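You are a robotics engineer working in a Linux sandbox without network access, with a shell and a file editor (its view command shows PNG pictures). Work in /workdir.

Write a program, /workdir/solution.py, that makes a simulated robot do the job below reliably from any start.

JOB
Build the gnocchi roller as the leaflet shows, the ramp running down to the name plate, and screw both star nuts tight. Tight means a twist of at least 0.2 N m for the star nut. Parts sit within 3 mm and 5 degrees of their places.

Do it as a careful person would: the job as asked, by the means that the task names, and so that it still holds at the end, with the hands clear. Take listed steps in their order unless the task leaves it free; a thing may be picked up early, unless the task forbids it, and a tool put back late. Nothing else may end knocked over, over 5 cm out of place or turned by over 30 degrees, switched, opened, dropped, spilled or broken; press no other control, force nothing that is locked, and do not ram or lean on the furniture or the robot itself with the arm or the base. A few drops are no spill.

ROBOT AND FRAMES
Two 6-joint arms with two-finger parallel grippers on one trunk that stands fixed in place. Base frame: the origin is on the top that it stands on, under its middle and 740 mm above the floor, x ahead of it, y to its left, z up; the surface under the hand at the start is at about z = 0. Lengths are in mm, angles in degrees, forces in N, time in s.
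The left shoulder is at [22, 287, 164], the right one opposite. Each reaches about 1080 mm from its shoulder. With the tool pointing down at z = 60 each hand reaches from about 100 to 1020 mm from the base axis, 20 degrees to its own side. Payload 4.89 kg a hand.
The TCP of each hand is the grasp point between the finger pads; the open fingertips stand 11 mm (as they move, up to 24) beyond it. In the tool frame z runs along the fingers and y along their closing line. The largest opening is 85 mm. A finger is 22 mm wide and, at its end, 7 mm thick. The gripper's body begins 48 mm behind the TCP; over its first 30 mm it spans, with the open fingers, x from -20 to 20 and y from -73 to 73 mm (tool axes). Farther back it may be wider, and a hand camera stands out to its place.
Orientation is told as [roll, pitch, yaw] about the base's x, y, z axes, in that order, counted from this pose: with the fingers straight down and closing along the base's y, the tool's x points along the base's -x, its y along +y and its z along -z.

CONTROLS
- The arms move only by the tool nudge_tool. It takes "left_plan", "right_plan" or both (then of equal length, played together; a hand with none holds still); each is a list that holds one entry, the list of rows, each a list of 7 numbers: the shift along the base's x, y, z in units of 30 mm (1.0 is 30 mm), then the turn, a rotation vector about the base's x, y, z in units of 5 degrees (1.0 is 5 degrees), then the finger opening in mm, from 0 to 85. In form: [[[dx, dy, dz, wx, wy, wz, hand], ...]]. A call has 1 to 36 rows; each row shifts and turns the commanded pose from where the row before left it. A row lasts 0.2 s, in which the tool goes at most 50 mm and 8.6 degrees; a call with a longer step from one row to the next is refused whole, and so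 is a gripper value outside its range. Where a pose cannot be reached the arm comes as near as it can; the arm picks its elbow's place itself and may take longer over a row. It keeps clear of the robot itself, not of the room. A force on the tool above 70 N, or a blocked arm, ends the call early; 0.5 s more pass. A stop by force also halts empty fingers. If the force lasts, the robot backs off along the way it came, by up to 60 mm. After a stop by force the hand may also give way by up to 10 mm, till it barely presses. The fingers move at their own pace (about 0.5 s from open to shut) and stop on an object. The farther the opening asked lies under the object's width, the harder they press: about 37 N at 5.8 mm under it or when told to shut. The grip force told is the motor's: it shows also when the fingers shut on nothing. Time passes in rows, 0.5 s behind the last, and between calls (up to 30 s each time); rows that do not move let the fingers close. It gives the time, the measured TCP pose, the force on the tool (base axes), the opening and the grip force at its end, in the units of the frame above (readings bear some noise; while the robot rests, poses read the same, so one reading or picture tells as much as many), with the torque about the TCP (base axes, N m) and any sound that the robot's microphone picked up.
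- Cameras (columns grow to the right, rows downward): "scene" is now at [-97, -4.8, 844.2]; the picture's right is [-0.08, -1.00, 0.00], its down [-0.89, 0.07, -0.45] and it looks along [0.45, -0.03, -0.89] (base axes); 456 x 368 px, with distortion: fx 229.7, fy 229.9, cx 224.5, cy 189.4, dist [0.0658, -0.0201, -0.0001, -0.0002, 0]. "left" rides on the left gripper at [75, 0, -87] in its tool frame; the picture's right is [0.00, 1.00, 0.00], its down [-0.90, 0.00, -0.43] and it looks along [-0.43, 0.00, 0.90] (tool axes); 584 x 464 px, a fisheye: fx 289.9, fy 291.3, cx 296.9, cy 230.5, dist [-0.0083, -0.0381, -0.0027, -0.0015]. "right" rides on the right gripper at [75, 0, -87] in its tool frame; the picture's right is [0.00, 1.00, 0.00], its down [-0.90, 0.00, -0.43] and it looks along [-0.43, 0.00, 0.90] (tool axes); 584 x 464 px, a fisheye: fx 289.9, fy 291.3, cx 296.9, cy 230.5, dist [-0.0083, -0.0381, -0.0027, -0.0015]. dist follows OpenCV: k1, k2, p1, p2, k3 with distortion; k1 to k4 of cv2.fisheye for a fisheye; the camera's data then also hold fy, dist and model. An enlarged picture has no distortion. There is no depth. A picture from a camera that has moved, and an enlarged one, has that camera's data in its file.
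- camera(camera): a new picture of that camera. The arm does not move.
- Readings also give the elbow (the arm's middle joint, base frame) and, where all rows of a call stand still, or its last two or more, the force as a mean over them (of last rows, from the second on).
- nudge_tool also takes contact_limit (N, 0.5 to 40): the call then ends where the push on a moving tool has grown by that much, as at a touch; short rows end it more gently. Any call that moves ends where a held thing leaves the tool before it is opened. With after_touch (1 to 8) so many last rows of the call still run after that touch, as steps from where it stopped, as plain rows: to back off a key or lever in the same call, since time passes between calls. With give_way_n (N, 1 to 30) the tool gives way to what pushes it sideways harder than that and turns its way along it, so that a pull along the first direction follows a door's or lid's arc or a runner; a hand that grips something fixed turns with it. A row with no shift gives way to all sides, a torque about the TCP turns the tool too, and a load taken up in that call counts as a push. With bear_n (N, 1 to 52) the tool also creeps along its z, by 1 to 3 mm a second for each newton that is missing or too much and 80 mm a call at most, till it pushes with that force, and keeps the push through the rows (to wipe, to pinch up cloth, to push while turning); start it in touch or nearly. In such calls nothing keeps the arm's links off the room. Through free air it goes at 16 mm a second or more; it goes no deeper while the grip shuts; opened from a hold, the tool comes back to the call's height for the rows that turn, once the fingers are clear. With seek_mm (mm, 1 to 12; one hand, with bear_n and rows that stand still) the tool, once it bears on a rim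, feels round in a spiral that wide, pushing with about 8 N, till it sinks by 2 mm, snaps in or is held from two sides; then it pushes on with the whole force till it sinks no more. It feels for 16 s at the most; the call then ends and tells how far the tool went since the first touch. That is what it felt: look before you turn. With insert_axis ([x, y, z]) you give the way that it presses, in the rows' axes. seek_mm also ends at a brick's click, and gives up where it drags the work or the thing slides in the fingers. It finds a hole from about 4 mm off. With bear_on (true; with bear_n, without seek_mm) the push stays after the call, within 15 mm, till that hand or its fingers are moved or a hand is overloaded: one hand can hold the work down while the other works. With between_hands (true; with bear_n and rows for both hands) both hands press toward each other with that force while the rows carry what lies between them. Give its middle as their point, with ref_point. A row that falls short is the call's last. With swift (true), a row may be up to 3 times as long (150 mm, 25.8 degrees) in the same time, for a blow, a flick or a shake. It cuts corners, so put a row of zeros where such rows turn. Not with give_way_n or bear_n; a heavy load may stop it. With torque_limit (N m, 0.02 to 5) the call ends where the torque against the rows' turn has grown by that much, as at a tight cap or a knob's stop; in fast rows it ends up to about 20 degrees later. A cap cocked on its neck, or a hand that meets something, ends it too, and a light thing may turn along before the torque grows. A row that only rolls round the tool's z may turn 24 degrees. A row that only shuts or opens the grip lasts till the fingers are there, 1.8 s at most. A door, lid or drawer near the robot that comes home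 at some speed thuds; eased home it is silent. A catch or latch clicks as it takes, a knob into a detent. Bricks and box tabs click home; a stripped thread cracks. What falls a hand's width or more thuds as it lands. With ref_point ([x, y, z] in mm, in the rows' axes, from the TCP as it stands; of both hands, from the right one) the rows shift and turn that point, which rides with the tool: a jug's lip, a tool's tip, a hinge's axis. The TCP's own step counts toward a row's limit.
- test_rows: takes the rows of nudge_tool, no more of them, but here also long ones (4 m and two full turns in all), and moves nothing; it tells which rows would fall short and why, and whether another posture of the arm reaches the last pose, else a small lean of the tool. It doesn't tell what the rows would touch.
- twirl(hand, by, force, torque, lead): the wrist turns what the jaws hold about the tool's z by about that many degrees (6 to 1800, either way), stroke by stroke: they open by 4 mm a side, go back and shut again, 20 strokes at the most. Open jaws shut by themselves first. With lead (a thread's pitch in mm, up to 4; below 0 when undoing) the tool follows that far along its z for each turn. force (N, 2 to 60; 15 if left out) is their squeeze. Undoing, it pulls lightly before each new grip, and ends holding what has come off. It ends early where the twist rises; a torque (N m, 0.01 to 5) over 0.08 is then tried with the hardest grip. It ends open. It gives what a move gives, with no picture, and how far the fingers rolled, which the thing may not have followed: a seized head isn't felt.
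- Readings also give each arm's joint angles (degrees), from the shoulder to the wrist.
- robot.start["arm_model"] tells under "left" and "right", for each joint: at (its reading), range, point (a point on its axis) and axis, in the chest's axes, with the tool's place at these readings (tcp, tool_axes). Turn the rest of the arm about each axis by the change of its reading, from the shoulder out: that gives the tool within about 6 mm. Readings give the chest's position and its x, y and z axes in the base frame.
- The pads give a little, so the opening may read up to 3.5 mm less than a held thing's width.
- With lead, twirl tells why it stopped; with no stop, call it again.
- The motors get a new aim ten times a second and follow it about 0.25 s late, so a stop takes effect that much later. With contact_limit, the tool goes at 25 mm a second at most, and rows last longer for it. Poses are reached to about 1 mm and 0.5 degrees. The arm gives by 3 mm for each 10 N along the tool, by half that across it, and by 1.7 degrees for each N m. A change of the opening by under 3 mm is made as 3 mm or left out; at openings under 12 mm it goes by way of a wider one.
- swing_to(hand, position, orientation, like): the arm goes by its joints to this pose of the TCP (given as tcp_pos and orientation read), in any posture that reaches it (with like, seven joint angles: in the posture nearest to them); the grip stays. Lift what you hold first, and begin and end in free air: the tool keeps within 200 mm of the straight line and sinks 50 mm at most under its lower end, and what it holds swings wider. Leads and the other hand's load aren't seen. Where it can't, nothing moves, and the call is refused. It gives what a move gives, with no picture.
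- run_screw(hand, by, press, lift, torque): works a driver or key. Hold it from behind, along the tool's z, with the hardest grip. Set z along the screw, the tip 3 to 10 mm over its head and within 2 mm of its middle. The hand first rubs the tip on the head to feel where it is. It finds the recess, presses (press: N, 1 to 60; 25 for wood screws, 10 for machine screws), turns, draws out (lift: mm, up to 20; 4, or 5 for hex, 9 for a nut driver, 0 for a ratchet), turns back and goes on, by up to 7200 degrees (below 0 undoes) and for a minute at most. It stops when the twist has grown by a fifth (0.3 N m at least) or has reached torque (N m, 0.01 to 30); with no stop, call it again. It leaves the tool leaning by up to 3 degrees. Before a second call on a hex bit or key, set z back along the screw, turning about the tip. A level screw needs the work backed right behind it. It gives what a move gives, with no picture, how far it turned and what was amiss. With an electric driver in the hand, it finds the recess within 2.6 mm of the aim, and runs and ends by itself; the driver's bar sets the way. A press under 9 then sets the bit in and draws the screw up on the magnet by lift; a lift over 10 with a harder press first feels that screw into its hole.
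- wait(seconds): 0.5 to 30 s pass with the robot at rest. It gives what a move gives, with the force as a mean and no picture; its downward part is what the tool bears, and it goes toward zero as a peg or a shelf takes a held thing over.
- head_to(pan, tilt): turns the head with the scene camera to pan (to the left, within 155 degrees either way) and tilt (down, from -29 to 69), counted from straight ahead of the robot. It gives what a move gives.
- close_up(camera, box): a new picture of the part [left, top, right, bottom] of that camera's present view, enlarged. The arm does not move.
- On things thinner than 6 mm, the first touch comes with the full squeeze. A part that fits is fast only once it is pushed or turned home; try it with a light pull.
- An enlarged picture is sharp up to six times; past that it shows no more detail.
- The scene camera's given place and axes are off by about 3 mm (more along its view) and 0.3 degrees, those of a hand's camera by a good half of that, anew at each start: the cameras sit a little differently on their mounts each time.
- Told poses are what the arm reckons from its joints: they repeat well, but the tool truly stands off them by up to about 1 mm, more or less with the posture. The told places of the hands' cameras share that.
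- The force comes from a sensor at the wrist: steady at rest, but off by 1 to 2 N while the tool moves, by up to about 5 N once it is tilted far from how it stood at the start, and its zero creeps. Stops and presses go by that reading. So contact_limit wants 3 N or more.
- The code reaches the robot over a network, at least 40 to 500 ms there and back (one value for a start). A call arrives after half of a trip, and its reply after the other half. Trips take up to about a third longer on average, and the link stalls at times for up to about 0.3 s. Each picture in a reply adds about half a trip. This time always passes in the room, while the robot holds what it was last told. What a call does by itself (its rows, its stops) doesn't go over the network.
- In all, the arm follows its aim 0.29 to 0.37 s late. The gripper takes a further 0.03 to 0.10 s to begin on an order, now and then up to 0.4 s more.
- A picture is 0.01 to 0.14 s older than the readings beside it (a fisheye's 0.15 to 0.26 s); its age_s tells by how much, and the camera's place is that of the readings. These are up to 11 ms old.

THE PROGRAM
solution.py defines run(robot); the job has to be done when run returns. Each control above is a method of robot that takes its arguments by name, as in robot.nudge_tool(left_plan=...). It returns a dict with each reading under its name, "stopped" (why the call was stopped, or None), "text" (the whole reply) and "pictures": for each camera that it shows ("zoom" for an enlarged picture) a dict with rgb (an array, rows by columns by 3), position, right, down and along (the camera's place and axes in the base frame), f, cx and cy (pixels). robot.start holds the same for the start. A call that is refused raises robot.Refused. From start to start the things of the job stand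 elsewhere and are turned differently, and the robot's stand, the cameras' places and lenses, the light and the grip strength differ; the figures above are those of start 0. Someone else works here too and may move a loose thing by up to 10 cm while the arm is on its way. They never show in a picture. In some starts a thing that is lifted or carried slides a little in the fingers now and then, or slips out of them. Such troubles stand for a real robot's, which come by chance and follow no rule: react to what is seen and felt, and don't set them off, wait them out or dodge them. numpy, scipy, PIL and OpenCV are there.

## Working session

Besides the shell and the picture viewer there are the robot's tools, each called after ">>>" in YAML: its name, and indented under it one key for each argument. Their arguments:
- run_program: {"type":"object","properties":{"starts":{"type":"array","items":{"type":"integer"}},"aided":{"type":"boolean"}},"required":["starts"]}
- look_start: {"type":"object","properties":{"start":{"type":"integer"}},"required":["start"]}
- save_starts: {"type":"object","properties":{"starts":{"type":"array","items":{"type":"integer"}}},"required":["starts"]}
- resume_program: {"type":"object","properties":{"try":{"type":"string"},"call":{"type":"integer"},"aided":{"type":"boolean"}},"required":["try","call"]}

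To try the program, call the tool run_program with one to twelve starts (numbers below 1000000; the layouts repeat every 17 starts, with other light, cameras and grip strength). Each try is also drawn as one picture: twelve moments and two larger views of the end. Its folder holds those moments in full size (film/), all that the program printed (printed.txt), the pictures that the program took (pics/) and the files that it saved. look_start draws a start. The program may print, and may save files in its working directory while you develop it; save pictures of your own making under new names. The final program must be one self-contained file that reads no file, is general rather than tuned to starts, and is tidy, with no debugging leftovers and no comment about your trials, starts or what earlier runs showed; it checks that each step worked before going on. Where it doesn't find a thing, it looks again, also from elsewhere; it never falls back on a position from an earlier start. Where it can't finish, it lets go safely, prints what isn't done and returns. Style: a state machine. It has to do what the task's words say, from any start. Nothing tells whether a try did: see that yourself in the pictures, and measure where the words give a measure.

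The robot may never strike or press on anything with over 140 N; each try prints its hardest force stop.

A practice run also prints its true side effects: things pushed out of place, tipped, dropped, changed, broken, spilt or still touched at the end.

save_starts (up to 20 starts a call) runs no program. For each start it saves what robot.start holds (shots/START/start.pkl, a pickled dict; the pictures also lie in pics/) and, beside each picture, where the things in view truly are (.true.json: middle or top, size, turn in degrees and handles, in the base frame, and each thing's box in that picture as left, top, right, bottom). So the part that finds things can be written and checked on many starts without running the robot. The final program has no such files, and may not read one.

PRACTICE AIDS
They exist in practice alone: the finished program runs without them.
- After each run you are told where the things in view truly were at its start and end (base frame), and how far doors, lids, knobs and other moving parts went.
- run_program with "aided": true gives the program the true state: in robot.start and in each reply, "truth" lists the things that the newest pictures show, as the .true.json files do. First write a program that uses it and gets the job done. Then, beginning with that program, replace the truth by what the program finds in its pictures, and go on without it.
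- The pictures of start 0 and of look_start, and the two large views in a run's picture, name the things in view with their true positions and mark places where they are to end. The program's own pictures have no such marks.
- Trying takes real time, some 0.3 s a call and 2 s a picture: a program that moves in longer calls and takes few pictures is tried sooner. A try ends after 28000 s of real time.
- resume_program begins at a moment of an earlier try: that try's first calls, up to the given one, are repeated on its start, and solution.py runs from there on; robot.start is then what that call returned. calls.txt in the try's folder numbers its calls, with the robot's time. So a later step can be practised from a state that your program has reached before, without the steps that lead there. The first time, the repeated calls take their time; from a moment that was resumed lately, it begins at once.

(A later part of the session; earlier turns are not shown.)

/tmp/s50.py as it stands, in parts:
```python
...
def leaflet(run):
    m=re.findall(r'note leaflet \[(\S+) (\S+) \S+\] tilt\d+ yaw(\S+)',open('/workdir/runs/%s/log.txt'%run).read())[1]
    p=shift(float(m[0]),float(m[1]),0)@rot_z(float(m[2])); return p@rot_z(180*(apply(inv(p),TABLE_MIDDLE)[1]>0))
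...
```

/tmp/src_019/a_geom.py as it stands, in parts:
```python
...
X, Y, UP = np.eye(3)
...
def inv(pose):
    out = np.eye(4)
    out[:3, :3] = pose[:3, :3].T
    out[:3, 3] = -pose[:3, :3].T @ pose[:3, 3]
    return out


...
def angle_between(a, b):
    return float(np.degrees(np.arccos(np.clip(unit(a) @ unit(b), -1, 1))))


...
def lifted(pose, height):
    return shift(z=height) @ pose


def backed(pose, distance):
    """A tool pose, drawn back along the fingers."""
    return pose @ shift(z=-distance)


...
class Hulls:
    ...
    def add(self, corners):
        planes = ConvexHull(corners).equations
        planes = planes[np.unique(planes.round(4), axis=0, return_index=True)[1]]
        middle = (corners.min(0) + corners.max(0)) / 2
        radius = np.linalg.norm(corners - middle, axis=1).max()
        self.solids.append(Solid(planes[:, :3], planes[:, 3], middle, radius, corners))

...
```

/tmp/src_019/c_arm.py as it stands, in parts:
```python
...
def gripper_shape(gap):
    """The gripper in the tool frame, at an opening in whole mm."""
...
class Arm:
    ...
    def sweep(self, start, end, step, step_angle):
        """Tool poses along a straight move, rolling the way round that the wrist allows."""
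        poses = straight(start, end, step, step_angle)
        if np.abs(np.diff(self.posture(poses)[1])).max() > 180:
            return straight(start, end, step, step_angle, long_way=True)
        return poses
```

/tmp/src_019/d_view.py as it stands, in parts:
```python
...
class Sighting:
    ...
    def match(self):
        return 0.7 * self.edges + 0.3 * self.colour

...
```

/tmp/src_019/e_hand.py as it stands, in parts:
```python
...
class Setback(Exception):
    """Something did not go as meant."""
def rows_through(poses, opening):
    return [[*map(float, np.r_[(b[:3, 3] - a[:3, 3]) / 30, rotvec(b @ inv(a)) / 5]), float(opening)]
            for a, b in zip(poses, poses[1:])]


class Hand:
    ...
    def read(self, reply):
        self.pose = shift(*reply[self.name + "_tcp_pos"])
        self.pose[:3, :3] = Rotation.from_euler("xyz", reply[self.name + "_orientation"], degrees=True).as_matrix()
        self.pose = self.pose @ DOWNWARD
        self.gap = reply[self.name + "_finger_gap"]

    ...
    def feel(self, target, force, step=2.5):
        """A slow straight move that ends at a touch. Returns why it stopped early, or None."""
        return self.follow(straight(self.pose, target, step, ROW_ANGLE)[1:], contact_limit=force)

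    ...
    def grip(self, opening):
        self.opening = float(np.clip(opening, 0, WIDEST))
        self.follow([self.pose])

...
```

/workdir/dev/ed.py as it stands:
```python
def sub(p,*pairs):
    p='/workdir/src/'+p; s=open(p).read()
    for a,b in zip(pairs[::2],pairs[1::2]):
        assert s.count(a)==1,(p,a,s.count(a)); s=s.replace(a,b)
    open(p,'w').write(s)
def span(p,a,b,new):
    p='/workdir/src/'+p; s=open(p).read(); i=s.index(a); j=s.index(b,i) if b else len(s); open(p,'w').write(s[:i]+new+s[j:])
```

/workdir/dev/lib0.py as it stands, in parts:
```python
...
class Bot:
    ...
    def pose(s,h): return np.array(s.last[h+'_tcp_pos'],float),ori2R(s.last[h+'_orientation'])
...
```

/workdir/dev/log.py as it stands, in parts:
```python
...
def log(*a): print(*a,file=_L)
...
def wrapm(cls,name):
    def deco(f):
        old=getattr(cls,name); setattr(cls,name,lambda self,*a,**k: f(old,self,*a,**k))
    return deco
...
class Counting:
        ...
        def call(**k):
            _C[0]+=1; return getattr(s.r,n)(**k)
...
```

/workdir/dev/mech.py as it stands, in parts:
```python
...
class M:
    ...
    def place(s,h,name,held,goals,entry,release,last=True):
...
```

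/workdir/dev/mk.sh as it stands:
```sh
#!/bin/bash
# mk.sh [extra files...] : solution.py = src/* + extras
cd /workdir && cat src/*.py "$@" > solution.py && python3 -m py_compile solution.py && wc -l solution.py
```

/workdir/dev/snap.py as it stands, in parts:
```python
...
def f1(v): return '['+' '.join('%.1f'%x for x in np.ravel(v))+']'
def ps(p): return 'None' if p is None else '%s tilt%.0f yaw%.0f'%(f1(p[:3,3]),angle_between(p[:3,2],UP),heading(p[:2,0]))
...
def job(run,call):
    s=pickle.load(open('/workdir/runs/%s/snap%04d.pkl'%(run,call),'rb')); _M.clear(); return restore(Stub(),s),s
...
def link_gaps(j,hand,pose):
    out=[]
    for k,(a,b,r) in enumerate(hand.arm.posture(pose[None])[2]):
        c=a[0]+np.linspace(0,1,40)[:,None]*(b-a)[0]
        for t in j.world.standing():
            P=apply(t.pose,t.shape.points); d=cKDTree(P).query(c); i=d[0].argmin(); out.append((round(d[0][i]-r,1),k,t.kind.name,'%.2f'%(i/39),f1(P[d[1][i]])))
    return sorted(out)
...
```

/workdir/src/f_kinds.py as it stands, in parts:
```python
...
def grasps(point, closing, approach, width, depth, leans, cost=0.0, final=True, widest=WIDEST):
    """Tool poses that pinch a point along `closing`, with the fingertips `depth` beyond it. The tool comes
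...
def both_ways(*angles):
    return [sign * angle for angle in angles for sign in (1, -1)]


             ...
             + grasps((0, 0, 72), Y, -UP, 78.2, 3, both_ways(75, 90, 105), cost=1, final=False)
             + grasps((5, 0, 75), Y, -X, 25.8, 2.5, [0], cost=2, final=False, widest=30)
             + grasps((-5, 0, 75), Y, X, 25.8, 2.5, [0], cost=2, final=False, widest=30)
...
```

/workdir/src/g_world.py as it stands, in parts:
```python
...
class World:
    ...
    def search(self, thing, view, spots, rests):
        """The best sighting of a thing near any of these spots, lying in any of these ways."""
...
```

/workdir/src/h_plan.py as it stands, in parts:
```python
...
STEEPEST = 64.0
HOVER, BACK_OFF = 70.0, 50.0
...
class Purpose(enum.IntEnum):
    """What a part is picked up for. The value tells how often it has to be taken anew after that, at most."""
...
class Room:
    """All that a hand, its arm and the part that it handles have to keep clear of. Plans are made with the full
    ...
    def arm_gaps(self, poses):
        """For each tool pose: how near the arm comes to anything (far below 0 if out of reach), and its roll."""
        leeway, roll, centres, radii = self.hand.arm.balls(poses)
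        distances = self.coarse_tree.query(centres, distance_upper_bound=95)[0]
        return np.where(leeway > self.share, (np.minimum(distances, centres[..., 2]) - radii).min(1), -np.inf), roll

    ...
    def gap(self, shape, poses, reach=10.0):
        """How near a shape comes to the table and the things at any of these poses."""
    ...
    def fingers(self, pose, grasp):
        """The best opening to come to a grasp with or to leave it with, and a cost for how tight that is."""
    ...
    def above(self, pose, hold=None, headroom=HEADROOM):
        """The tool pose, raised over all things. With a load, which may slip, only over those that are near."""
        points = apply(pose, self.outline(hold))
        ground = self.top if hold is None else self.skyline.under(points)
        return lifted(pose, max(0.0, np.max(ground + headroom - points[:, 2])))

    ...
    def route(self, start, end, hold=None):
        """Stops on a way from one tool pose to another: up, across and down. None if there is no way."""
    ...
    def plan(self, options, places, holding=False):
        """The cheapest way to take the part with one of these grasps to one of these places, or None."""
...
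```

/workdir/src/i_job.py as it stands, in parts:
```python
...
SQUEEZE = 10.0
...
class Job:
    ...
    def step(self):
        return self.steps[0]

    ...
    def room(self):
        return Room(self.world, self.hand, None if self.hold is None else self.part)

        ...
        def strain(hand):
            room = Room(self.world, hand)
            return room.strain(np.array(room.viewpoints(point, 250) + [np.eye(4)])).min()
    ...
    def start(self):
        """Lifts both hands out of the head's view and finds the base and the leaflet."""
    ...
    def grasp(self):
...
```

>>> resume_program:
  try: "019_start40"
  call: 198

```text
start 40: the program ran to its end; ended at 514 s after 39 calls; force stops 0; side effects: none; picture: runs/020_start40/film.png
truly, at the start (base frame, mm): gnocchi roller base middle [430.0, 20.0, 61.0], turned 90.0 degrees; ridged ramp middle [390.0, -180.0, 28.0], turned -90.0 degrees; side frame middle [380.0, -325.0, 59.0], turned 90.0 degrees; side frame middle [380.0, -255.0, 59.0], turned 90.0 degrees; plain roller middle [392.0, 230.0, 34.0], turned -179.0 degrees; crank roller middle [426.0, 323.0, 30.0], turned -179.0 degrees; hopper middle [545.0, -310.0, 33.0], turned -103.0 degrees; dough pusher middle [518.0, 165.0, 30.0], turned -67.0 degrees; star nut middle [544.0, -151.0, 29.0], turned 170.0 degrees; star nut middle [537.0, 253.0, 29.0], turned -68.0 degrees; roller board middle [432.0, 301.0, 10.0], turned 91.0 degrees; side frame board middle [450.0, -250.0, 19.0], turned 90.0 degrees; gnocchi roller leaflet middle [175.0, 15.0, 133.0], turned 91.0 degrees
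truly, at the end (base frame, mm): gnocchi roller base middle [430.0, 20.0, 61.0], turned 90.0 degrees; ridged ramp middle [450.0, 20.0, 32.0], turned 90.0 degrees; side frame middle [330.0, 58.0, 21.0], turned -171.0 degrees; side frame middle [415.0, -30.0, 63.0], turned 90.0 degrees; plain roller middle [392.0, 230.0, 34.0], turned -179.0 degrees; crank roller middle [426.0, 323.0, 30.0], turned -179.0 degrees; hopper middle [545.0, -310.0, 33.0], turned -103.0 degrees; dough pusher middle [518.0, 165.0, 30.0], turned -67.0 degrees; star nut middle [543.0, -155.0, 29.0], turned -105.0 degrees; star nut middle [537.0, 253.0, 29.0], turned -68.0 degrees
Setback in INSPECT: there is no way to handle the side frame
Not done: second side frame, plain roller, crank roller, hopper, first star nut, second star nut, dough pusher
```

```bash
cd /workdir && cut -c1-200 runs/020_start40/log.txt | grep -v "missing \[\]" | head -70
```

```text
SURVEY t=0 cpu=1 wall=13:56:49 call~198 second side frame
   note side frame [324.2 99.9 29.1] tilt93 yaw35 m0.66 moved 233
CHOOSE t=387 cpu=9 wall=13:57:15 call~208 second side frame
  plan LAY right c66.0 w 78.2 open 85.0 85.0 lean 6>0 from [324.2 99.9 29.1] tilt93 yaw-145 to [394.5 -268.8 24.0] tilt90 yaw121
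APPROACH t=387 cpu=12 wall=13:57:36 call~212 second side frame
   see d002 side frame d [2.3 -0.0 -6.1 -0.2 -12.6 -1.4] m0.85 e0.88 c0.77 s1.00
   see d003 side frame d [-0.1 0.4 -0.9 -0.2 -1.3 0.0] m0.91 e0.96 c0.78 s1.00
CHOOSE t=441 cpu=74 wall=13:59:42 call~216 second side frame
CHOOSE t=450 cpu=77 wall=13:59:59 call~217 second side frame
INSPECT t=450 cpu=80 wall=14:00:01 call~217 second side frame
   see d004 side frame d [0.6 0.3 -0.8 -0.8 0.3 0.2] m0.83 e0.82 c0.84 s1.00
MAKE_ROOM t=462 cpu=83 wall=14:00:21 call~221 second side frame
INSPECT t=462 cpu=83 wall=14:00:21 call~221 second side frame
   see d005 side frame d [0.1 0.1 -0.4 -0.6 -0.2 -0.1] m0.82 e0.81 c0.84 s1.00
MAKE_ROOM t=475 cpu=86 wall=14:00:43 call~225 second side frame
INSPECT t=475 cpu=86 wall=14:00:43 call~225 second side frame
   see d006 side frame d [-0.1 -0.0 0.7 1.2 0.4 0.2] m0.82 e0.81 c0.84 s1.00
MAKE_ROOM t=488 cpu=90 wall=14:01:08 call~229 second side frame
INSPECT t=488 cpu=90 wall=14:01:08 call~229 second side frame
   see d007 side frame d [-0.3 -0.1 -0.2 -0.6 -0.2 -0.1] m0.82 e0.82 c0.84 s1.00
MAKE_ROOM t=501 cpu=93 wall=14:01:30 call~233 second side frame
INSPECT t=501 cpu=93 wall=14:01:30 call~233 second side frame
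   see d008 side frame d [0.1 -0.1 0.2 0.5 0.1 0.1] m0.81 e0.80 c0.83 s1.00
MAKE_ROOM t=514 cpu=97 wall=14:01:57 call~237 second side frame
INSPECT t=514 cpu=97 wall=14:01:57 call~237 second side frame
  SETBACK there is no way to handle the side frame
GIVE_UP t=514 cpu=97 wall=14:01:57 call~237 second side frame
```

```bash
cd /workdir && cat > /tmp/d40.py <<'E'
exec(open('/workdir/dev/snap.py').read())
j,s=job(sys.argv[1],int(sys.argv[2])); part=j.part; print(ps(part.pose),ps(j.world.leaflet.pose))
for h in j.body.hands:
    r=Room(j.world,h,part,share=1.0); G=part.kind.grasps; P=part.pose@np.array([g.pose for g in G]); c=r.strain(P)
    for g,p,cc in zip(G,P,c):
        lean=angle_between(p[:3,2],-UP)
        if lean<STEEPEST:
            f=r.fingers(p,g); shut=r.gap(gripper_shape(round(g.width)),[lifted(p,x) for x in(0,15,40,80)])
            ga=r.arm_gaps(np.array([p,backed(p,50)]))[0]
            ok=np.isfinite(cc+f.cost); print(h.name,g.width,g.point,'lean %.0f'%lean,'strain %.1f'%cc,'arm',f1(ga),'fing %.1f'%f.cost,f.opening,'shut %.1f'%shut,*( ('route',r.route(h.pose,backed(p,HOVER)) is not None,link_gaps(j,h,p)[0][:3]) if ok else ()))
E
python3 /tmp/d40.py 020_start40 217
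```

```text
[326.3 100.2 22.1] tilt91 yaw-172 [176.5 14.2 1.1] tilt1 yaw91
left 78.2 [ 0.  0. 72.] lean 58 strain inf arm [-inf -inf] fing inf None shut -7.9
left 78.2 [ 0.  0. 72.] lean 58 strain 3.3 arm [46.8 103.9] fing inf None shut -7.6
left 78.2 [ 0.  0. 72.] lean 49 strain inf arm [-inf -inf] fing inf None shut -6.6
left 78.2 [ 0.  0. 72.] lean 49 strain 2.4 arm [50.9 103.9] fing inf None shut -6.4
left 78.2 [ 0.  0. 72.] lean 40 strain inf arm [-inf -inf] fing inf None shut -4.6
left 78.2 [ 0.  0. 72.] lean 40 strain 1.6 arm [42.1 103.9] fing inf None shut -4.6
left 78.2 [ 0.  0. 72.] lean 25 strain 5.1 arm [13.2 27.2] fing inf None shut 0.9
left 78.2 [ 0.  0. 72.] lean 25 strain 4.2 arm [13.2 27.2] fing inf None shut 0.9
left 78.2 [ 0.  0. 72.] lean 19 strain inf arm [-6.9 4.7] fing inf None shut 0.4
left 78.2 [ 0.  0. 72.] lean 19 strain inf arm [-6.9 4.7] fing inf None shut 0.4
left 78.2 [ 0.  0. 72.] lean 23 strain inf arm [-26.1 -16.6] fing inf None shut -1.1
left 78.2 [ 0.  0. 72.] lean 23 strain inf arm [-26.1 -16.6] fing inf None shut -1.1
left 25.8 [ 5.  0. 75.] lean 19 strain inf arm [-1.5 10.5] fing 2.1 30 shut 8.3
left 25.8 [ 5.  0. 75.] lean 19 strain inf arm [-1.5 10.5] fing 2.1 30 shut 8.3
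right 78.2 [ 0.  0. 72.] lean 58 strain inf arm [-20.7 -inf] fing inf None shut -7.9
right 78.2 [ 0.  0. 72.] lean 58 strain inf arm [-20.7 -inf] fing inf None shut -7.6
right 78.2 [ 0.  0. 72.] lean 49 strain inf arm [-36.5 -inf] fing inf None shut -6.6
right 78.2 [ 0.  0. 72.] lean 49 strain inf arm [-36.5 -inf] fing inf None shut -6.4
right 78.2 [ 0.  0. 72.] lean 40 strain inf arm [-29.0 -24.9] fing inf None shut -4.6
right 78.2 [ 0.  0. 72.] lean 40 strain inf arm [-29.0 -24.9] fing inf None shut -4.6
right 78.2 [ 0.  0. 72.] lean 25 strain inf arm [-19.3 -9.6] fing inf None shut 0.9
right 78.2 [ 0.  0. 72.] lean 25 strain inf arm [-19.3 -9.6] fing inf None shut 0.9
right 78.2 [ 0.  0. 72.] lean 19 strain inf arm [-8.2 3.3] fing inf None shut 0.4
right 78.2 [ 0.  0. 72.] lean 19 strain inf arm [-8.2 3.3] fing inf None shut 0.4
right 78.2 [ 0.  0. 72.] lean 23 strain inf arm [4.3 16.0] fing inf None shut -1.1
right 78.2 [ 0.  0. 72.] lean 23 strain inf arm [4.3 16.0] fing inf None shut -1.1
right 25.8 [ 5.  0. 75.] lean 19 strain inf arm [-2.6 6.6] fing 2.1 30 shut 8.3
right 25.8 [ 5.  0. 75.] lean 19 strain inf arm [-2.6 6.6] fing 2.1 30 shut 8.3
```

```bash
cd /workdir && python3 - <<'E'
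import glob,re
for f in sorted(glob.glob('runs/0[01]*/log.txt')):
    L=open(f).read().split('\n'); st=''
    for i,l in enumerate(L):
        if re.match(r'[A-Z_]+ t=',l): st=l.split()[0]+' '+' '.join(l.split()[5:])
        if l.startswith('    !') and 'left the tool' in l:
            pos=re.search(r'\[[-\d. ]+\]',l); 
            nx=[x.strip()[:75] for x in L[i:i+60] if x.startswith('   note')][:1]; pl=[' '.join(x.split()[1:4]) for x in L[i:i+80] if x.startswith('  plan')][:1]
            print(f[5:-8],st[:28].ljust(28),pos and pos[0],'thud' if 'thud' in l else '',*nx,*pl)
E
```

```text
012_start9 SET_DOWN star nut            [540.8 -69.2 145.9] thud note star nut [412.4 -24.9 24.0] tilt87 yaw105 m0.68 moved 146 STAND left c5.1
012_start9 SET_DOWN pusher              [553.7 -87.1 223.7] thud note dough pusher [519.2 -292.6 57.9] tilt123 yaw-25 m0.60 moved 288
013_start27 CARRY first star nut         [182.4 270.0 212.4]  note star nut [184.2 277.6 22.3] tilt76 yaw162 m0.80 moved 182 STAND left c4.4
014_start25 CARRY dough pusher           [557.5 150.7 249.3] thud note dough pusher [869.9 -509.2 22.7] tilt83 yaw172 m0.52 moved 761
014_start30 CARRY first star nut         [579.4 -85.1 95.5]  note star nut [580.5 -85.4 15.0] tilt0 yaw26 m0.71 moved 26 MOUNT left c0.5
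014_start35 CARRY second star nut        [492.0 -92.4 232.6] thud note star nut [522.7 -157.8 22.2] tilt80 yaw-162 m0.65 moved 226 STAND right c47.6
014_start35 CARRY second star nut        [530.7 -171.2 178.7]  note star nut [530.6 -171.0 14.6] tilt0 yaw47 m0.77 moved 109 MOUNT right c0.9
015_start42 CARRY dough pusher           [475.9 78.1 229.4] thud note dough pusher [573.3 145.9 13.7] tilt74 yaw175 m0.70 moved 270 MOUNT left c9.7
015_start61 CARRY first side frame       [421.4 -129.9 170.0]  note side frame [453.7 -174.7 16.3] tilt0 yaw136 m0.72 moved 94 MOUNT right c1.8
015_start61 CARRY plain roller           [212.9 67.6 149.6]  note plain roller [167.9 110.8 33.2] tilt0 yaw44 m0.80 moved 124
019_start39 CARRY hopper                 [517.0 -165.0 151.4]  note hopper [524.6 -186.1 19.3] tilt0 yaw85 m0.91 moved 101 MOUNT right c1.5
019_start40 CARRY ramp                   [400.5 -167.3 141.6]  note ramp [392.4 -180.8 14.5] tilt0 yaw-90 m0.93 moved 101 MOUNT left c3.8
019_start40 CARRY second side frame      [400.3 -106.3 165.6]  note side frame [397.1 -165.4 15.0] tilt0 yaw89 m0.90 moved 94 MOUNT left c1.6
019_start40 CARRY second side frame      [413.1 33.3 224.9] thud note side frame [324.3 99.9 29.0] tilt93 yaw33 m0.66 moved 233 LAY right c63.6
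019_start45 CARRY first star nut         [504.2 287.8 96.2]  note star nut [594.2 379.7 24.0] tilt78 yaw-59 m0.71 moved 138 STAND left c20.4
019_start45 CARRY dough pusher           [451.1 -84.2 217.7] thud note dough pusher [568.1 0.3 13.6] tilt77 yaw4 m0.79 moved 241 MOUNT left c9.7
019_start49 CARRY dough pusher           [463.2 244.9 86.8]  note dough pusher [459.1 253.5 15.0] tilt0 yaw156 m0.72 moved 27 MOUNT right c3.4
019_start78 CARRY hopper                 [601.9 -129.5 106.0]  note hopper [654.8 -150.1 15.2] tilt0 yaw121 m0.87 moved 82 MOUNT left c2.0
```

```bash
cd /workdir && cat > /tmp/e6.py <<'E'
exec(open('/workdir/dev/ed.py').read())
sub('f_kinds.py','''             + grasps((5, 0, 75), Y, -X''','''             + grasps((0, 0, 72), Y, -UP, 78.2, -2, both_ways(65, 75, 90, 105, 115), cost=3, final=False)
             + grasps((5, 0, 75), Y, -X''')
E
python3 /tmp/e6.py; cat > dev/stress.py <<'E'


# practice only: lets each part fall once, somewhere on its way
_DROPPED=set(); _SEED=0; _SHARE=1.0
@wrapm(Job,'carry')
def _(old,j):
    hand=j.hand; rng=np.random.default_rng([_SEED,len(j.steps),int(abs(j.robot.start['left_tcp_pos'][1])*10)])
    if j.step.name in _DROPPED or j.purpose is not Purpose.MOUNT or rng.random()>_SHARE: return old(j)
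    _DROPPED.add(j.step.name)
    hand.feel(lifted(hand.pose,22),20,step=5)
    stops=j.room().route(hand.pose,j.room().above(j.plan.place@inv(j.hold),j.hold),j.hold)
    if stops is None: return old(j)
    poses=[hand.pose,*hand.sweep([hand.pose,*stops])]; k=int(np.clip((0.25+0.75*rng.random())*len(poses),2,min(32,len(poses)-1)))
    rows=rows_through(poses[:k+1],hand.opening); rows[-1][6]=min(85.0,j.plan.grasp.width+25); rows+=[[0.0]*6+[rows[-1][6]]]*2
    j.body.call('nudge_tool',**{hand.name+'_plan':[rows]}); hand.trail+=poses[:k+1]; hand.opening=rows[-1][6]
    log('    DROP',j.step.name,'row',k,'of',len(poses),f1(hand.pose[:3,3]))
    if hand.pose[2,3]<j.room().above(hand.pose,headroom=10)[2,3]: hand.feel(lifted(hand.pose,40),20,step=8)
    hand.grip(j.plan.grasp.width-SQUEEZE); raise Setback('dropped on purpose')
E
dev/mk.sh dev/dbg.py dev/log.py dev/stress.py; python3 /tmp/d40.py 020_start40 217 | grep -v "fing inf"
```

```text
2475 solution.py
[326.3 100.2 22.1] tilt91 yaw-172 [176.5 14.2 1.1] tilt1 yaw91
left 25.8 [ 5.  0. 75.] lean 19 strain inf arm [-1.5 10.5] fing 2.1 30 shut 8.3
left 25.8 [ 5.  0. 75.] lean 19 strain inf arm [-1.5 10.5] fing 2.1 30 shut 8.3
right 25.8 [ 5.  0. 75.] lean 19 strain inf arm [-2.6 6.6] fing 2.1 30 shut 8.3
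right 25.8 [ 5.  0. 75.] lean 19 strain inf arm [-2.6 6.6] fing 2.1 30 shut 8.3
```

>>> run_program:
  starts: [34,36,21,23,27,29,31,50]

```text
start 34: the program ran to its end; ended at 1585 s after 403 calls; force stops 0; side effects: none; picture: runs/021_start34/film.png
truly, at the start (base frame, mm): gnocchi roller base middle [361.0, -35.0, 61.0], turned 135.0 degrees; ridged ramp middle [474.0, -205.0, 28.0], turned -45.0 degrees; side frame middle [569.0, -314.0, 59.0], turned 135.0 degrees; side frame middle [520.0, -265.0, 59.0], turned 135.0 degrees; plain roller middle [192.0, 65.0, 34.0], turned -128.0 degrees; crank roller middle [141.0, 149.0, 30.0], turned -128.0 degrees; hopper middle [651.0, -177.0, 33.0], turned 135.0 degrees; dough pusher middle [325.0, 124.0, 30.0], turned 177.0 degrees; star nut middle [547.0, -78.0, 29.0], turned -175.0 degrees; star nut middle [156.0, 253.0, 37.0], turned 142.0 degrees; gnocchi roller leaflet middle [158.0, -244.0, 133.0], turned 134.0 degrees; side frame board middle [566.0, -212.0, 19.0], turned 135.0 degrees
truly, at the end (base frame, mm): gnocchi roller base middle [361.0, -35.0, 61.0], turned 135.0 degrees; ridged ramp middle [375.0, -20.0, 32.0], turned 135.0 degrees; side frame middle [384.0, -80.0, 63.0], turned 134.0 degrees; side frame middle [579.0, -254.0, 59.0], turned 180.0 degrees; plain roller middle [192.0, 65.0, 34.0], turned -128.0 degrees; crank roller middle [141.0, 149.0, 30.0], turned -128.0 degrees; hopper middle [651.0, -177.0, 33.0], turned 135.0 degrees; dough pusher middle [325.0, 124.0, 30.0], turned 177.0 degrees; star nut middle [554.0, -58.0, 20.0], turned 147.0 degrees; star nut middle [156.0, 253.0, 37.0], turned 142.0 degrees
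Setback in CARRY: dropped on purpose
The ramp is in place.
Setback in CARRY: dropped on purpose
The first side frame is in place.
Setback in GRASP: the fingers shut to 5 mm instead of 16
Setback in INSPECT: there is no way to handle the side frame
Not done: second side frame, plain roller, crank roller, hopper, first star nut, second star nut, dough pusher

start 36: the program ran to its end; ended at 220 s after 88 calls; force stops 0; side effects: none; picture: runs/021_start36/film.png
truly, at the start (base frame, mm): gnocchi roller base middle [364.0, 45.0, 61.0], turned 49.0 degrees; ridged ramp middle [148.0, -49.0, 28.0], turned -135.0 degrees; side frame middle [39.0, -145.0, 59.0], turned 45.0 degrees; side frame middle [88.0, -95.0, 59.0], turned 45.0 degrees; plain roller middle [424.0, 247.0, 34.0], turned 134.0 degrees; crank roller middle [514.0, 286.0, 30.0], turned 134.0 degrees; hopper middle [138.0, -248.0, 33.0], turned 41.0 degrees; dough pusher middle [519.0, 151.0, 46.0], turned 44.0 degrees; star nut middle [257.0, -146.0, 37.0], turned 45.0 degrees; star nut middle [615.0, 258.0, 37.0], turned 44.0 degrees; roller board middle [502.0, 267.0, 10.0], turned 44.0 degrees; gnocchi roller leaflet middle [184.0, 239.0, 133.0], turned 60.0 degrees
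truly, at the end (base frame, mm): gnocchi roller base middle [364.0, 45.0, 61.0], turned 49.0 degrees; ridged ramp middle [211.0, -44.0, 25.0], turned -151.0 degrees; side frame middle [39.0, -145.0, 59.0], turned 45.0 degrees; side frame middle [88.0, -95.0, 59.0], turned 45.0 degrees; plain roller middle [424.0, 247.0, 34.0], turned 134.0 degrees; crank roller middle [514.0, 286.0, 30.0], turned 134.0 degrees; hopper middle [138.0, -248.0, 33.0], turned 41.0 degrees; dough pusher middle [519.0, 151.0, 46.0], turned 44.0 degrees; star nut middle [257.0, -146.0, 37.0], turned 45.0 degrees; star nut middle [615.0, 258.0, 37.0], turned 44.0 degrees
truly, parts that move: pizza box right front ear turns from 90 (shut) to 0 (open) degrees: 0 at the start, 0 to 0 on the way, 0 at the end
Setback in CARRY: dropped on purpose
Setback in INSPECT: there is no way to handle the ramp
Not done: ramp, first side frame, second side frame, plain roller, crank roller, hopper, first star nut, second star nut, dough pusher

start 21: the program ran to its end; ended at 202 s after 88 calls; force stops 0; side effects: none; picture: runs/021_start21/film.png
truly, at the start (base frame, mm): gnocchi roller base middle [451.0, 35.0, 61.0], turned 98.0 degrees; ridged ramp middle [390.0, -180.0, 28.0], turned -90.0 degrees; side frame middle [380.0, -325.0, 59.0], turned 90.0 degrees; side frame middle [380.0, -255.0, 59.0], turned 90.0 degrees; plain roller middle [433.0, 224.0, 34.0], turned 176.0 degrees; crank roller middle [474.0, 314.0, 30.0], turned 176.0 degrees; hopper middle [535.0, -285.0, 33.0], turned 90.0 degrees; dough pusher middle [567.0, 216.0, 46.0], turned 86.0 degrees; star nut middle [565.0, -134.0, 21.0], turned 66.0 degrees; star nut middle [569.0, 359.0, 37.0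], turned 86.0 degrees; side frame board middle [450.0, -250.0, 19.0], turned 90.0 degrees; roller board middle [478.0, 291.0, 10.0], turned 86.0 degrees; gnocchi roller leaflet middle [178.0, -64.0, 133.0], turned 90.0 degrees
truly, at the end (base frame, mm): gnocchi roller base middle [451.0, 35.0, 61.0], turned 98.0 degrees; ridged ramp middle [337.0, -69.0, 12.0], turned 62.0 degrees; side frame middle [380.0, -325.0, 59.0], turned 90.0 degrees; side frame middle [380.0, -255.0, 59.0], turned 90.0 degrees; plain roller middle [433.0, 224.0, 34.0], turned 176.0 degrees; crank roller middle [474.0, 314.0, 30.0], turned 176.0 degrees; hopper middle [535.0, -285.0, 33.0], turned 90.0 degrees; dough pusher middle [567.0, 216.0, 46.0], turned 86.0 degrees; star nut middle [565.0, -134.0, 21.0], turned 67.0 degrees; star nut middle [569.0, 359.0, 37.0], turned 86.0 degrees
Setback in CARRY: dropped on purpose
Setback in INSPECT: there is no way to handle the ramp
Not done: ramp, first side frame, second side frame, plain roller, crank roller, hopper, first star nut, second star nut, dough pusher

start 23: the program ran to its end; ended at 788 s after 402 calls; force stops 0; side effects: none; picture: runs/021_start23/film.png
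truly, at the start (base frame, mm): gnocchi roller base middle [430.0, 20.0, 61.0], turned 90.0 degrees; ridged ramp middle [390.0, -180.0, 28.0], turned -90.0 degrees; side frame middle [380.0, -325.0, 59.0], turned 90.0 degrees; side frame middle [380.0, -255.0, 59.0], turned 90.0 degrees; plain roller middle [392.0, 230.0, 34.0], turned -179.0 degrees; crank roller middle [426.0, 323.0, 30.0], turned -179.0 degrees; hopper middle [545.0, -310.0, 33.0], turned -103.0 degrees; dough pusher middle [518.0, 165.0, 30.0], turned -67.0 degrees; star nut middle [544.0, -151.0, 29.0], turned 170.0 degrees; star nut middle [537.0, 253.0, 29.0], turned -68.0 degrees; roller board middle [432.0, 301.0, 10.0], turned 91.0 degrees; side frame board middle [450.0, -250.0, 19.0], turned 90.0 degrees
truly, at the end (base frame, mm): gnocchi roller base middle [430.0, 20.0, 61.0], turned 90.0 degrees; ridged ramp middle [455.0, -190.0, 28.0], turned -90.0 degrees; side frame middle [380.0, -325.0, 59.0], turned 90.0 degrees; side frame middle [380.0, -255.0, 59.0], turned 90.0 degrees; plain roller middle [392.0, 230.0, 34.0], turned -179.0 degrees; crank roller middle [426.0, 323.0, 30.0], turned -179.0 degrees; hopper middle [545.0, -310.0, 33.0], turned -103.0 degrees; dough pusher middle [518.0, 165.0, 30.0], turned -67.0 degrees; star nut middle [543.0, -155.0, 29.0], turned -105.0 degrees; star nut middle [537.0, 253.0, 29.0], turned -68.0 degrees
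Setback in CARRY: dropped on purpose
Not done: ramp, first side frame, second side frame, plain roller, crank roller, hopper, first star nut, second star nut, dough pusher

start 27: the program ran to its end; ended at 267 s after 105 calls; force stops 0; side effects: none; picture: runs/021_start27/film.png
truly, at the start (base frame, mm): gnocchi roller base middle [342.0, -11.0, 61.0], turned 136.0 degrees; ridged ramp middle [474.0, -205.0, 28.0], turned -45.0 degrees; side frame middle [569.0, -314.0, 59.0], turned 135.0 degrees; side frame middle [520.0, -265.0, 59.0], turned 135.0 degrees; plain roller middle [199.0, 82.0, 34.0], turned -132.0 degrees; crank roller middle [154.0, 169.0, 30.0], turned -132.0 degrees; hopper middle [675.0, -158.0, 33.0], turned 121.0 degrees; dough pusher middle [326.0, 165.0, 46.0], turned 154.0 degrees; star nut middle [576.0, -66.0, 28.0], turned -57.0 degrees; star nut middle [176.0, 272.0, 37.0], turned 138.0 degrees; gnocchi roller leaflet middle [199.0, -272.0, 133.0], turned 130.0 degrees; side frame board middle [566.0, -212.0, 19.0], turned 135.0 degrees
truly, at the end (base frame, mm): gnocchi roller base middle [342.0, -11.0, 61.0], turned 136.0 degrees; ridged ramp middle [354.0, 2.0, 44.0], turned 136.0 degrees; side frame middle [569.0, -314.0, 59.0], turned 135.0 degrees; side frame middle [520.0, -265.0, 59.0], turned 135.0 degrees; plain roller middle [199.0, 82.0, 34.0], turned -132.0 degrees; crank roller middle [154.0, 169.0, 30.0], turned -132.0 degrees; hopper middle [675.0, -158.0, 33.0], turned 121.0 degrees; dough pusher middle [326.0, 165.0, 46.0], turned 154.0 degrees; star nut middle [579.0, -64.0, 27.0], turned -6.0 degrees; star nut middle [176.0, 272.0, 37.0], turned 138.0 degrees
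Setback in CARRY: dropped on purpose
Setback in INSERT: the hand would not fit at the place with the part held so
Setback in RECOVER: there is no place for the part that is held
Setback in RECOVER: there is no place for the part that is held
Setback in RECOVER: there is no place for the part that is held
Setback in RECOVER: there is no place for the part that is held
Setback in RECOVER: there is no place for the part that is held
Setback in RECOVER: there is no place for the part that is held
Setback in RECOVER: there is no place for the part that is held
Setback in RECOVER: there is no place for the part that is held
Setback in RECOVER: there is no place for the part that is held
Setback in RECOVER: there is no place for the part that is held
Setback in RECOVER: there is no place for the part that is held
Setback in RECOVER: there is no place for the part that is held
Setback in RECOVER: there is no place for the part that is held
Not done: ramp, first side frame, second side frame, plain roller, crank roller, hopper, first star nut, second star nut, dough pusher

start 29: the program ran to its end; ended at 873 s after 401 calls; force stops 0; side effects: none; picture: runs/021_start29/film.png
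truly, at the start (base frame, mm): gnocchi roller base middle [454.0, 31.0, 61.0], turned 91.0 degrees; ridged ramp middle [390.0, -180.0, 28.0], turned -90.0 degrees; side frame middle [380.0, -325.0, 59.0], turned 90.0 degrees; side frame middle [380.0, -255.0, 59.0], turned 90.0 degrees; plain roller middle [425.0, 248.0, 34.0], turned 171.0 degrees; crank roller middle [474.0, 334.0, 30.0], turned 171.0 degrees; hopper middle [516.0, -284.0, 33.0], turned 25.0 degrees; dough pusher middle [559.0, 229.0, 46.0], turned 81.0 degrees; star nut middle [535.0, -172.0, 37.0], turned 90.0 degrees; star nut middle [481.0, 158.0, 11.0], turned 125.0 degrees; side frame board middle [450.0, -250.0, 19.0], turned 90.0 degrees; roller board middle [476.0, 311.0, 10.0], turned 81.0 degrees; gnocchi roller leaflet middle [170.0, -18.0, 133.0], turned 93.0 degrees
truly, at the end (base frame, mm): gnocchi roller base middle [454.0, 31.0, 61.0], turned 91.0 degrees; ridged ramp middle [449.0, -189.0, 28.0], turned -150.0 degrees; side frame middle [380.0, -325.0, 59.0], turned 90.0 degrees; side frame middle [380.0, -255.0, 59.0], turned 90.0 degrees; plain roller middle [425.0, 248.0, 34.0], turned 171.0 degrees; crank roller middle [474.0, 334.0, 30.0], turned 171.0 degrees; hopper middle [516.0, -284.0, 33.0], turned 25.0 degrees; dough pusher middle [559.0, 229.0, 46.0], turned 81.0 degrees; star nut middle [535.0, -172.0, 37.0], turned 90.0 degrees; star nut middle [481.0, 158.0, 11.0], turned 125.0 degrees
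Setback in CARRY: dropped on purpose
Setback in CARRY: stopped in row 6 (right hand): the held thing left the tool; the commanded pose is now the measured one
Setback in CARRY: stopped in row 5 (left hand): the held thing left the tool; the commanded pose is now the measured one
Not done: ramp, first side frame, second side frame, plain roller, crank roller, hopper, first star nut, second star nut, dough pusher

start 31: the program ran to its end; ended at 1177 s after 607 calls; force stops 0; side effects: none; picture: runs/021_start31/film.png
truly, at the start (base frame, mm): gnocchi roller base middle [437.0, 27.0, 61.0], turned 85.0 degrees; ridged ramp middle [390.0, -180.0, 28.0], turned -90.0 degrees; side frame middle [380.0, -325.0, 59.0], turned 90.0 degrees; side frame middle [380.0, -255.0, 59.0], turned 90.0 degrees; plain roller middle [375.0, 231.0, 34.0], turned 179.0 degrees; crank roller middle [412.0, 323.0, 30.0], turned 179.0 degrees; hopper middle [509.0, -319.0, 33.0], turned 74.0 degrees; dough pusher middle [432.0, 168.0, 30.0], turned -6.0 degrees; star nut middle [556.0, -193.0, 29.0], turned -127.0 degrees; star nut middle [499.0, 222.0, 29.0], turned 109.0 degrees; roller board middle [417.0, 301.0, 10.0], turned 89.0 degrees; side frame board middle [450.0, -250.0, 19.0], turned 90.0 degrees
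truly, at the end (base frame, mm): gnocchi roller base middle [437.0, 27.0, 61.0], turned 85.0 degrees; ridged ramp middle [457.0, 26.0, 32.0], turned -95.0 degrees; side frame middle [241.0, 94.0, 40.0], turned 0.0 degrees; side frame middle [417.0, -20.0, 63.0], turned 85.0 degrees; plain roller middle [375.0, 231.0, 34.0], turned 179.0 degrees; crank roller middle [412.0, 323.0, 30.0], turned 179.0 degrees; hopper middle [509.0, -319.0, 33.0], turned 74.0 degrees; dough pusher middle [432.0, 168.0, 30.0], turned -6.0 degrees; star nut middle [556.0, -193.0, 29.0], turned -127.0 degrees; star nut middle [499.0, 222.0, 29.0], turned 109.0 degrees
Setback in CARRY: dropped on purpose
Setback in CARRY: stopped in row 5 (right hand): the held thing left the tool; the commanded pose is now the measured one
Setback in CARRY: stopped in row 6 (left hand): the held thing left the tool; the commanded pose is now the measured one
The ramp is in place.
Setback in CARRY: dropped on purpose
The first side frame is in place.
Setback in CARRY: dropped on purpose
Setback in GRASP: the fingers shut to 7 mm instead of 16
Setback in INSPECT: there is no way to handle the side frame
Setback in INSPECT: there is no way to handle the side frame
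Setback in INSPECT: there is no way to handle the side frame
Setback in INSPECT: there is no way to handle the side frame
Not done: second side frame, plain roller, crank roller, hopper, first star nut, second star nut, dough pusher

start 50: the program ran to its end; ended at 977 s after 468 calls; force stops 0; side effects: none; picture: runs/021_start50/film.png
truly, at the start (base frame, mm): gnocchi roller base middle [445.0, 48.0, 61.0], turned 94.0 degrees; ridged ramp middle [390.0, -180.0, 28.0], turned -90.0 degrees; side frame middle [380.0, -325.0, 59.0], turned 90.0 degrees; side frame middle [380.0, -255.0, 59.0], turned 90.0 degrees; plain roller middle [400.0, 219.0, 34.0], turned 177.0 degrees; crank roller middle [439.0, 310.0, 30.0], turned 177.0 degrees; hopper middle [494.0, -324.0, 33.0], turned 108.0 degrees; dough pusher middle [546.0, 179.0, 46.0], turned 11.0 degrees; star nut middle [567.0, -230.0, 29.0], turned 100.0 degrees; star nut middle [532.0, 358.0, 37.0], turned 87.0 degrees; side frame board middle [450.0, -250.0, 19.0], turned 90.0 degrees; roller board middle [443.0, 287.0, 10.0], turned 87.0 degrees
truly, at the end (base frame, mm): gnocchi roller base middle [445.0, 48.0, 61.0], turned 94.0 degrees; ridged ramp middle [451.0, -190.0, 28.0], turned -90.0 degrees; side frame middle [380.0, -325.0, 59.0], turned 90.0 degrees; side frame middle [380.0, -255.0, 59.0], turned 90.0 degrees; plain roller middle [400.0, 219.0, 34.0], turned 177.0 degrees; crank roller middle [439.0, 310.0, 30.0], turned 177.0 degrees; hopper middle [494.0, -324.0, 33.0], turned 108.0 degrees; dough pusher middle [546.0, 179.0, 46.0], turned 11.0 degrees; star nut middle [563.0, -230.0, 29.0], turned -175.0 degrees; star nut middle [532.0, 358.0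, 37.0], turned 87.0 degrees
Setback in CARRY: dropped on purpose
Not done: ramp, first side frame, second side frame, plain roller, crank roller, hopper, first star nut, second star nut, dough pusher
```

```bash
cd /workdir && ls && ls runs | tail -20 && wc -l src/*.py && cat dev/lg.sh && cat dev/stress.py
```

```text
__pycache__
dev
pics
runs
shots
solution.py
src
start0
view
016_start61
017_start61
018_start61
019_start36
019_start39
019_start40
019_start45
019_start49
019_start50
019_start68
019_start78
020_start40
021_start21
021_start23
021_start27
021_start29
021_start31
021_start34
021_start36
021_start50
   306 src/a_geom.py
   124 src/b_shapes.py
   130 src/c_arm.py
   313 src/d_view.py
   140 src/e_hand.py
   185 src/f_kinds.py
   294 src/g_world.py
   267 src/h_plan.py
   563 src/i_job.py
  2322 total
#!/bin/bash
# lg.sh run from-pattern count
sed -e "s/{'stopped in row.*} \[/[/" -e 's/the force on the tool changed by as much as was asked[^[]*/touch /' /workdir/runs/$1/log.txt | grep -v "missing \[\]" | sed -n "/$2/,\$p" | head -n ${3:-40} | cut -c1-190


# practice only: lets each part fall once, somewhere on its way
_DROPPED=set(); _SEED=0; _SHARE=1.0
@wrapm(Job,'carry')
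def _(old,j):
    hand=j.hand; rng=np.random.default_rng([_SEED,len(j.steps),int(abs(j.robot.start['left_tcp_pos'][1])*10)])
    if j.step.name in _DROPPED or j.purpose is not Purpose.MOUNT or rng.random()>_SHARE: return old(j)
    _DROPPED.add(j.step.name)
    hand.feel(lifted(hand.pose,22),20,step=5)
    stops=j.room().route(hand.pose,j.room().above(j.plan.place@inv(j.hold),j.hold),j.hold)
    if stops is None: return old(j)
    poses=[hand.pose,*hand.sweep([hand.pose,*stops])]; k=int(np.clip((0.25+0.75*rng.random())*len(poses),2,min(32,len(poses)-1)))
    rows=rows_through(poses[:k+1],hand.opening); rows[-1][6]=min(85.0,j.plan.grasp.width+25); rows+=[[0.0]*6+[rows[-1][6]]]*2
    j.body.call('nudge_tool',**{hand.name+'_plan':[rows]}); hand.trail+=poses[:k+1]; hand.opening=rows[-1][6]
    log('    DROP',j.step.name,'row',k,'of',len(poses),f1(hand.pose[:3,3]))
    if hand.pose[2,3]<j.room().above(hand.pose,headroom=10)[2,3]: hand.feel(lifted(hand.pose,40),20,step=8)
    hand.grip(j.plan.grasp.width-SQUEEZE); raise Setback('dropped on purpose')
```

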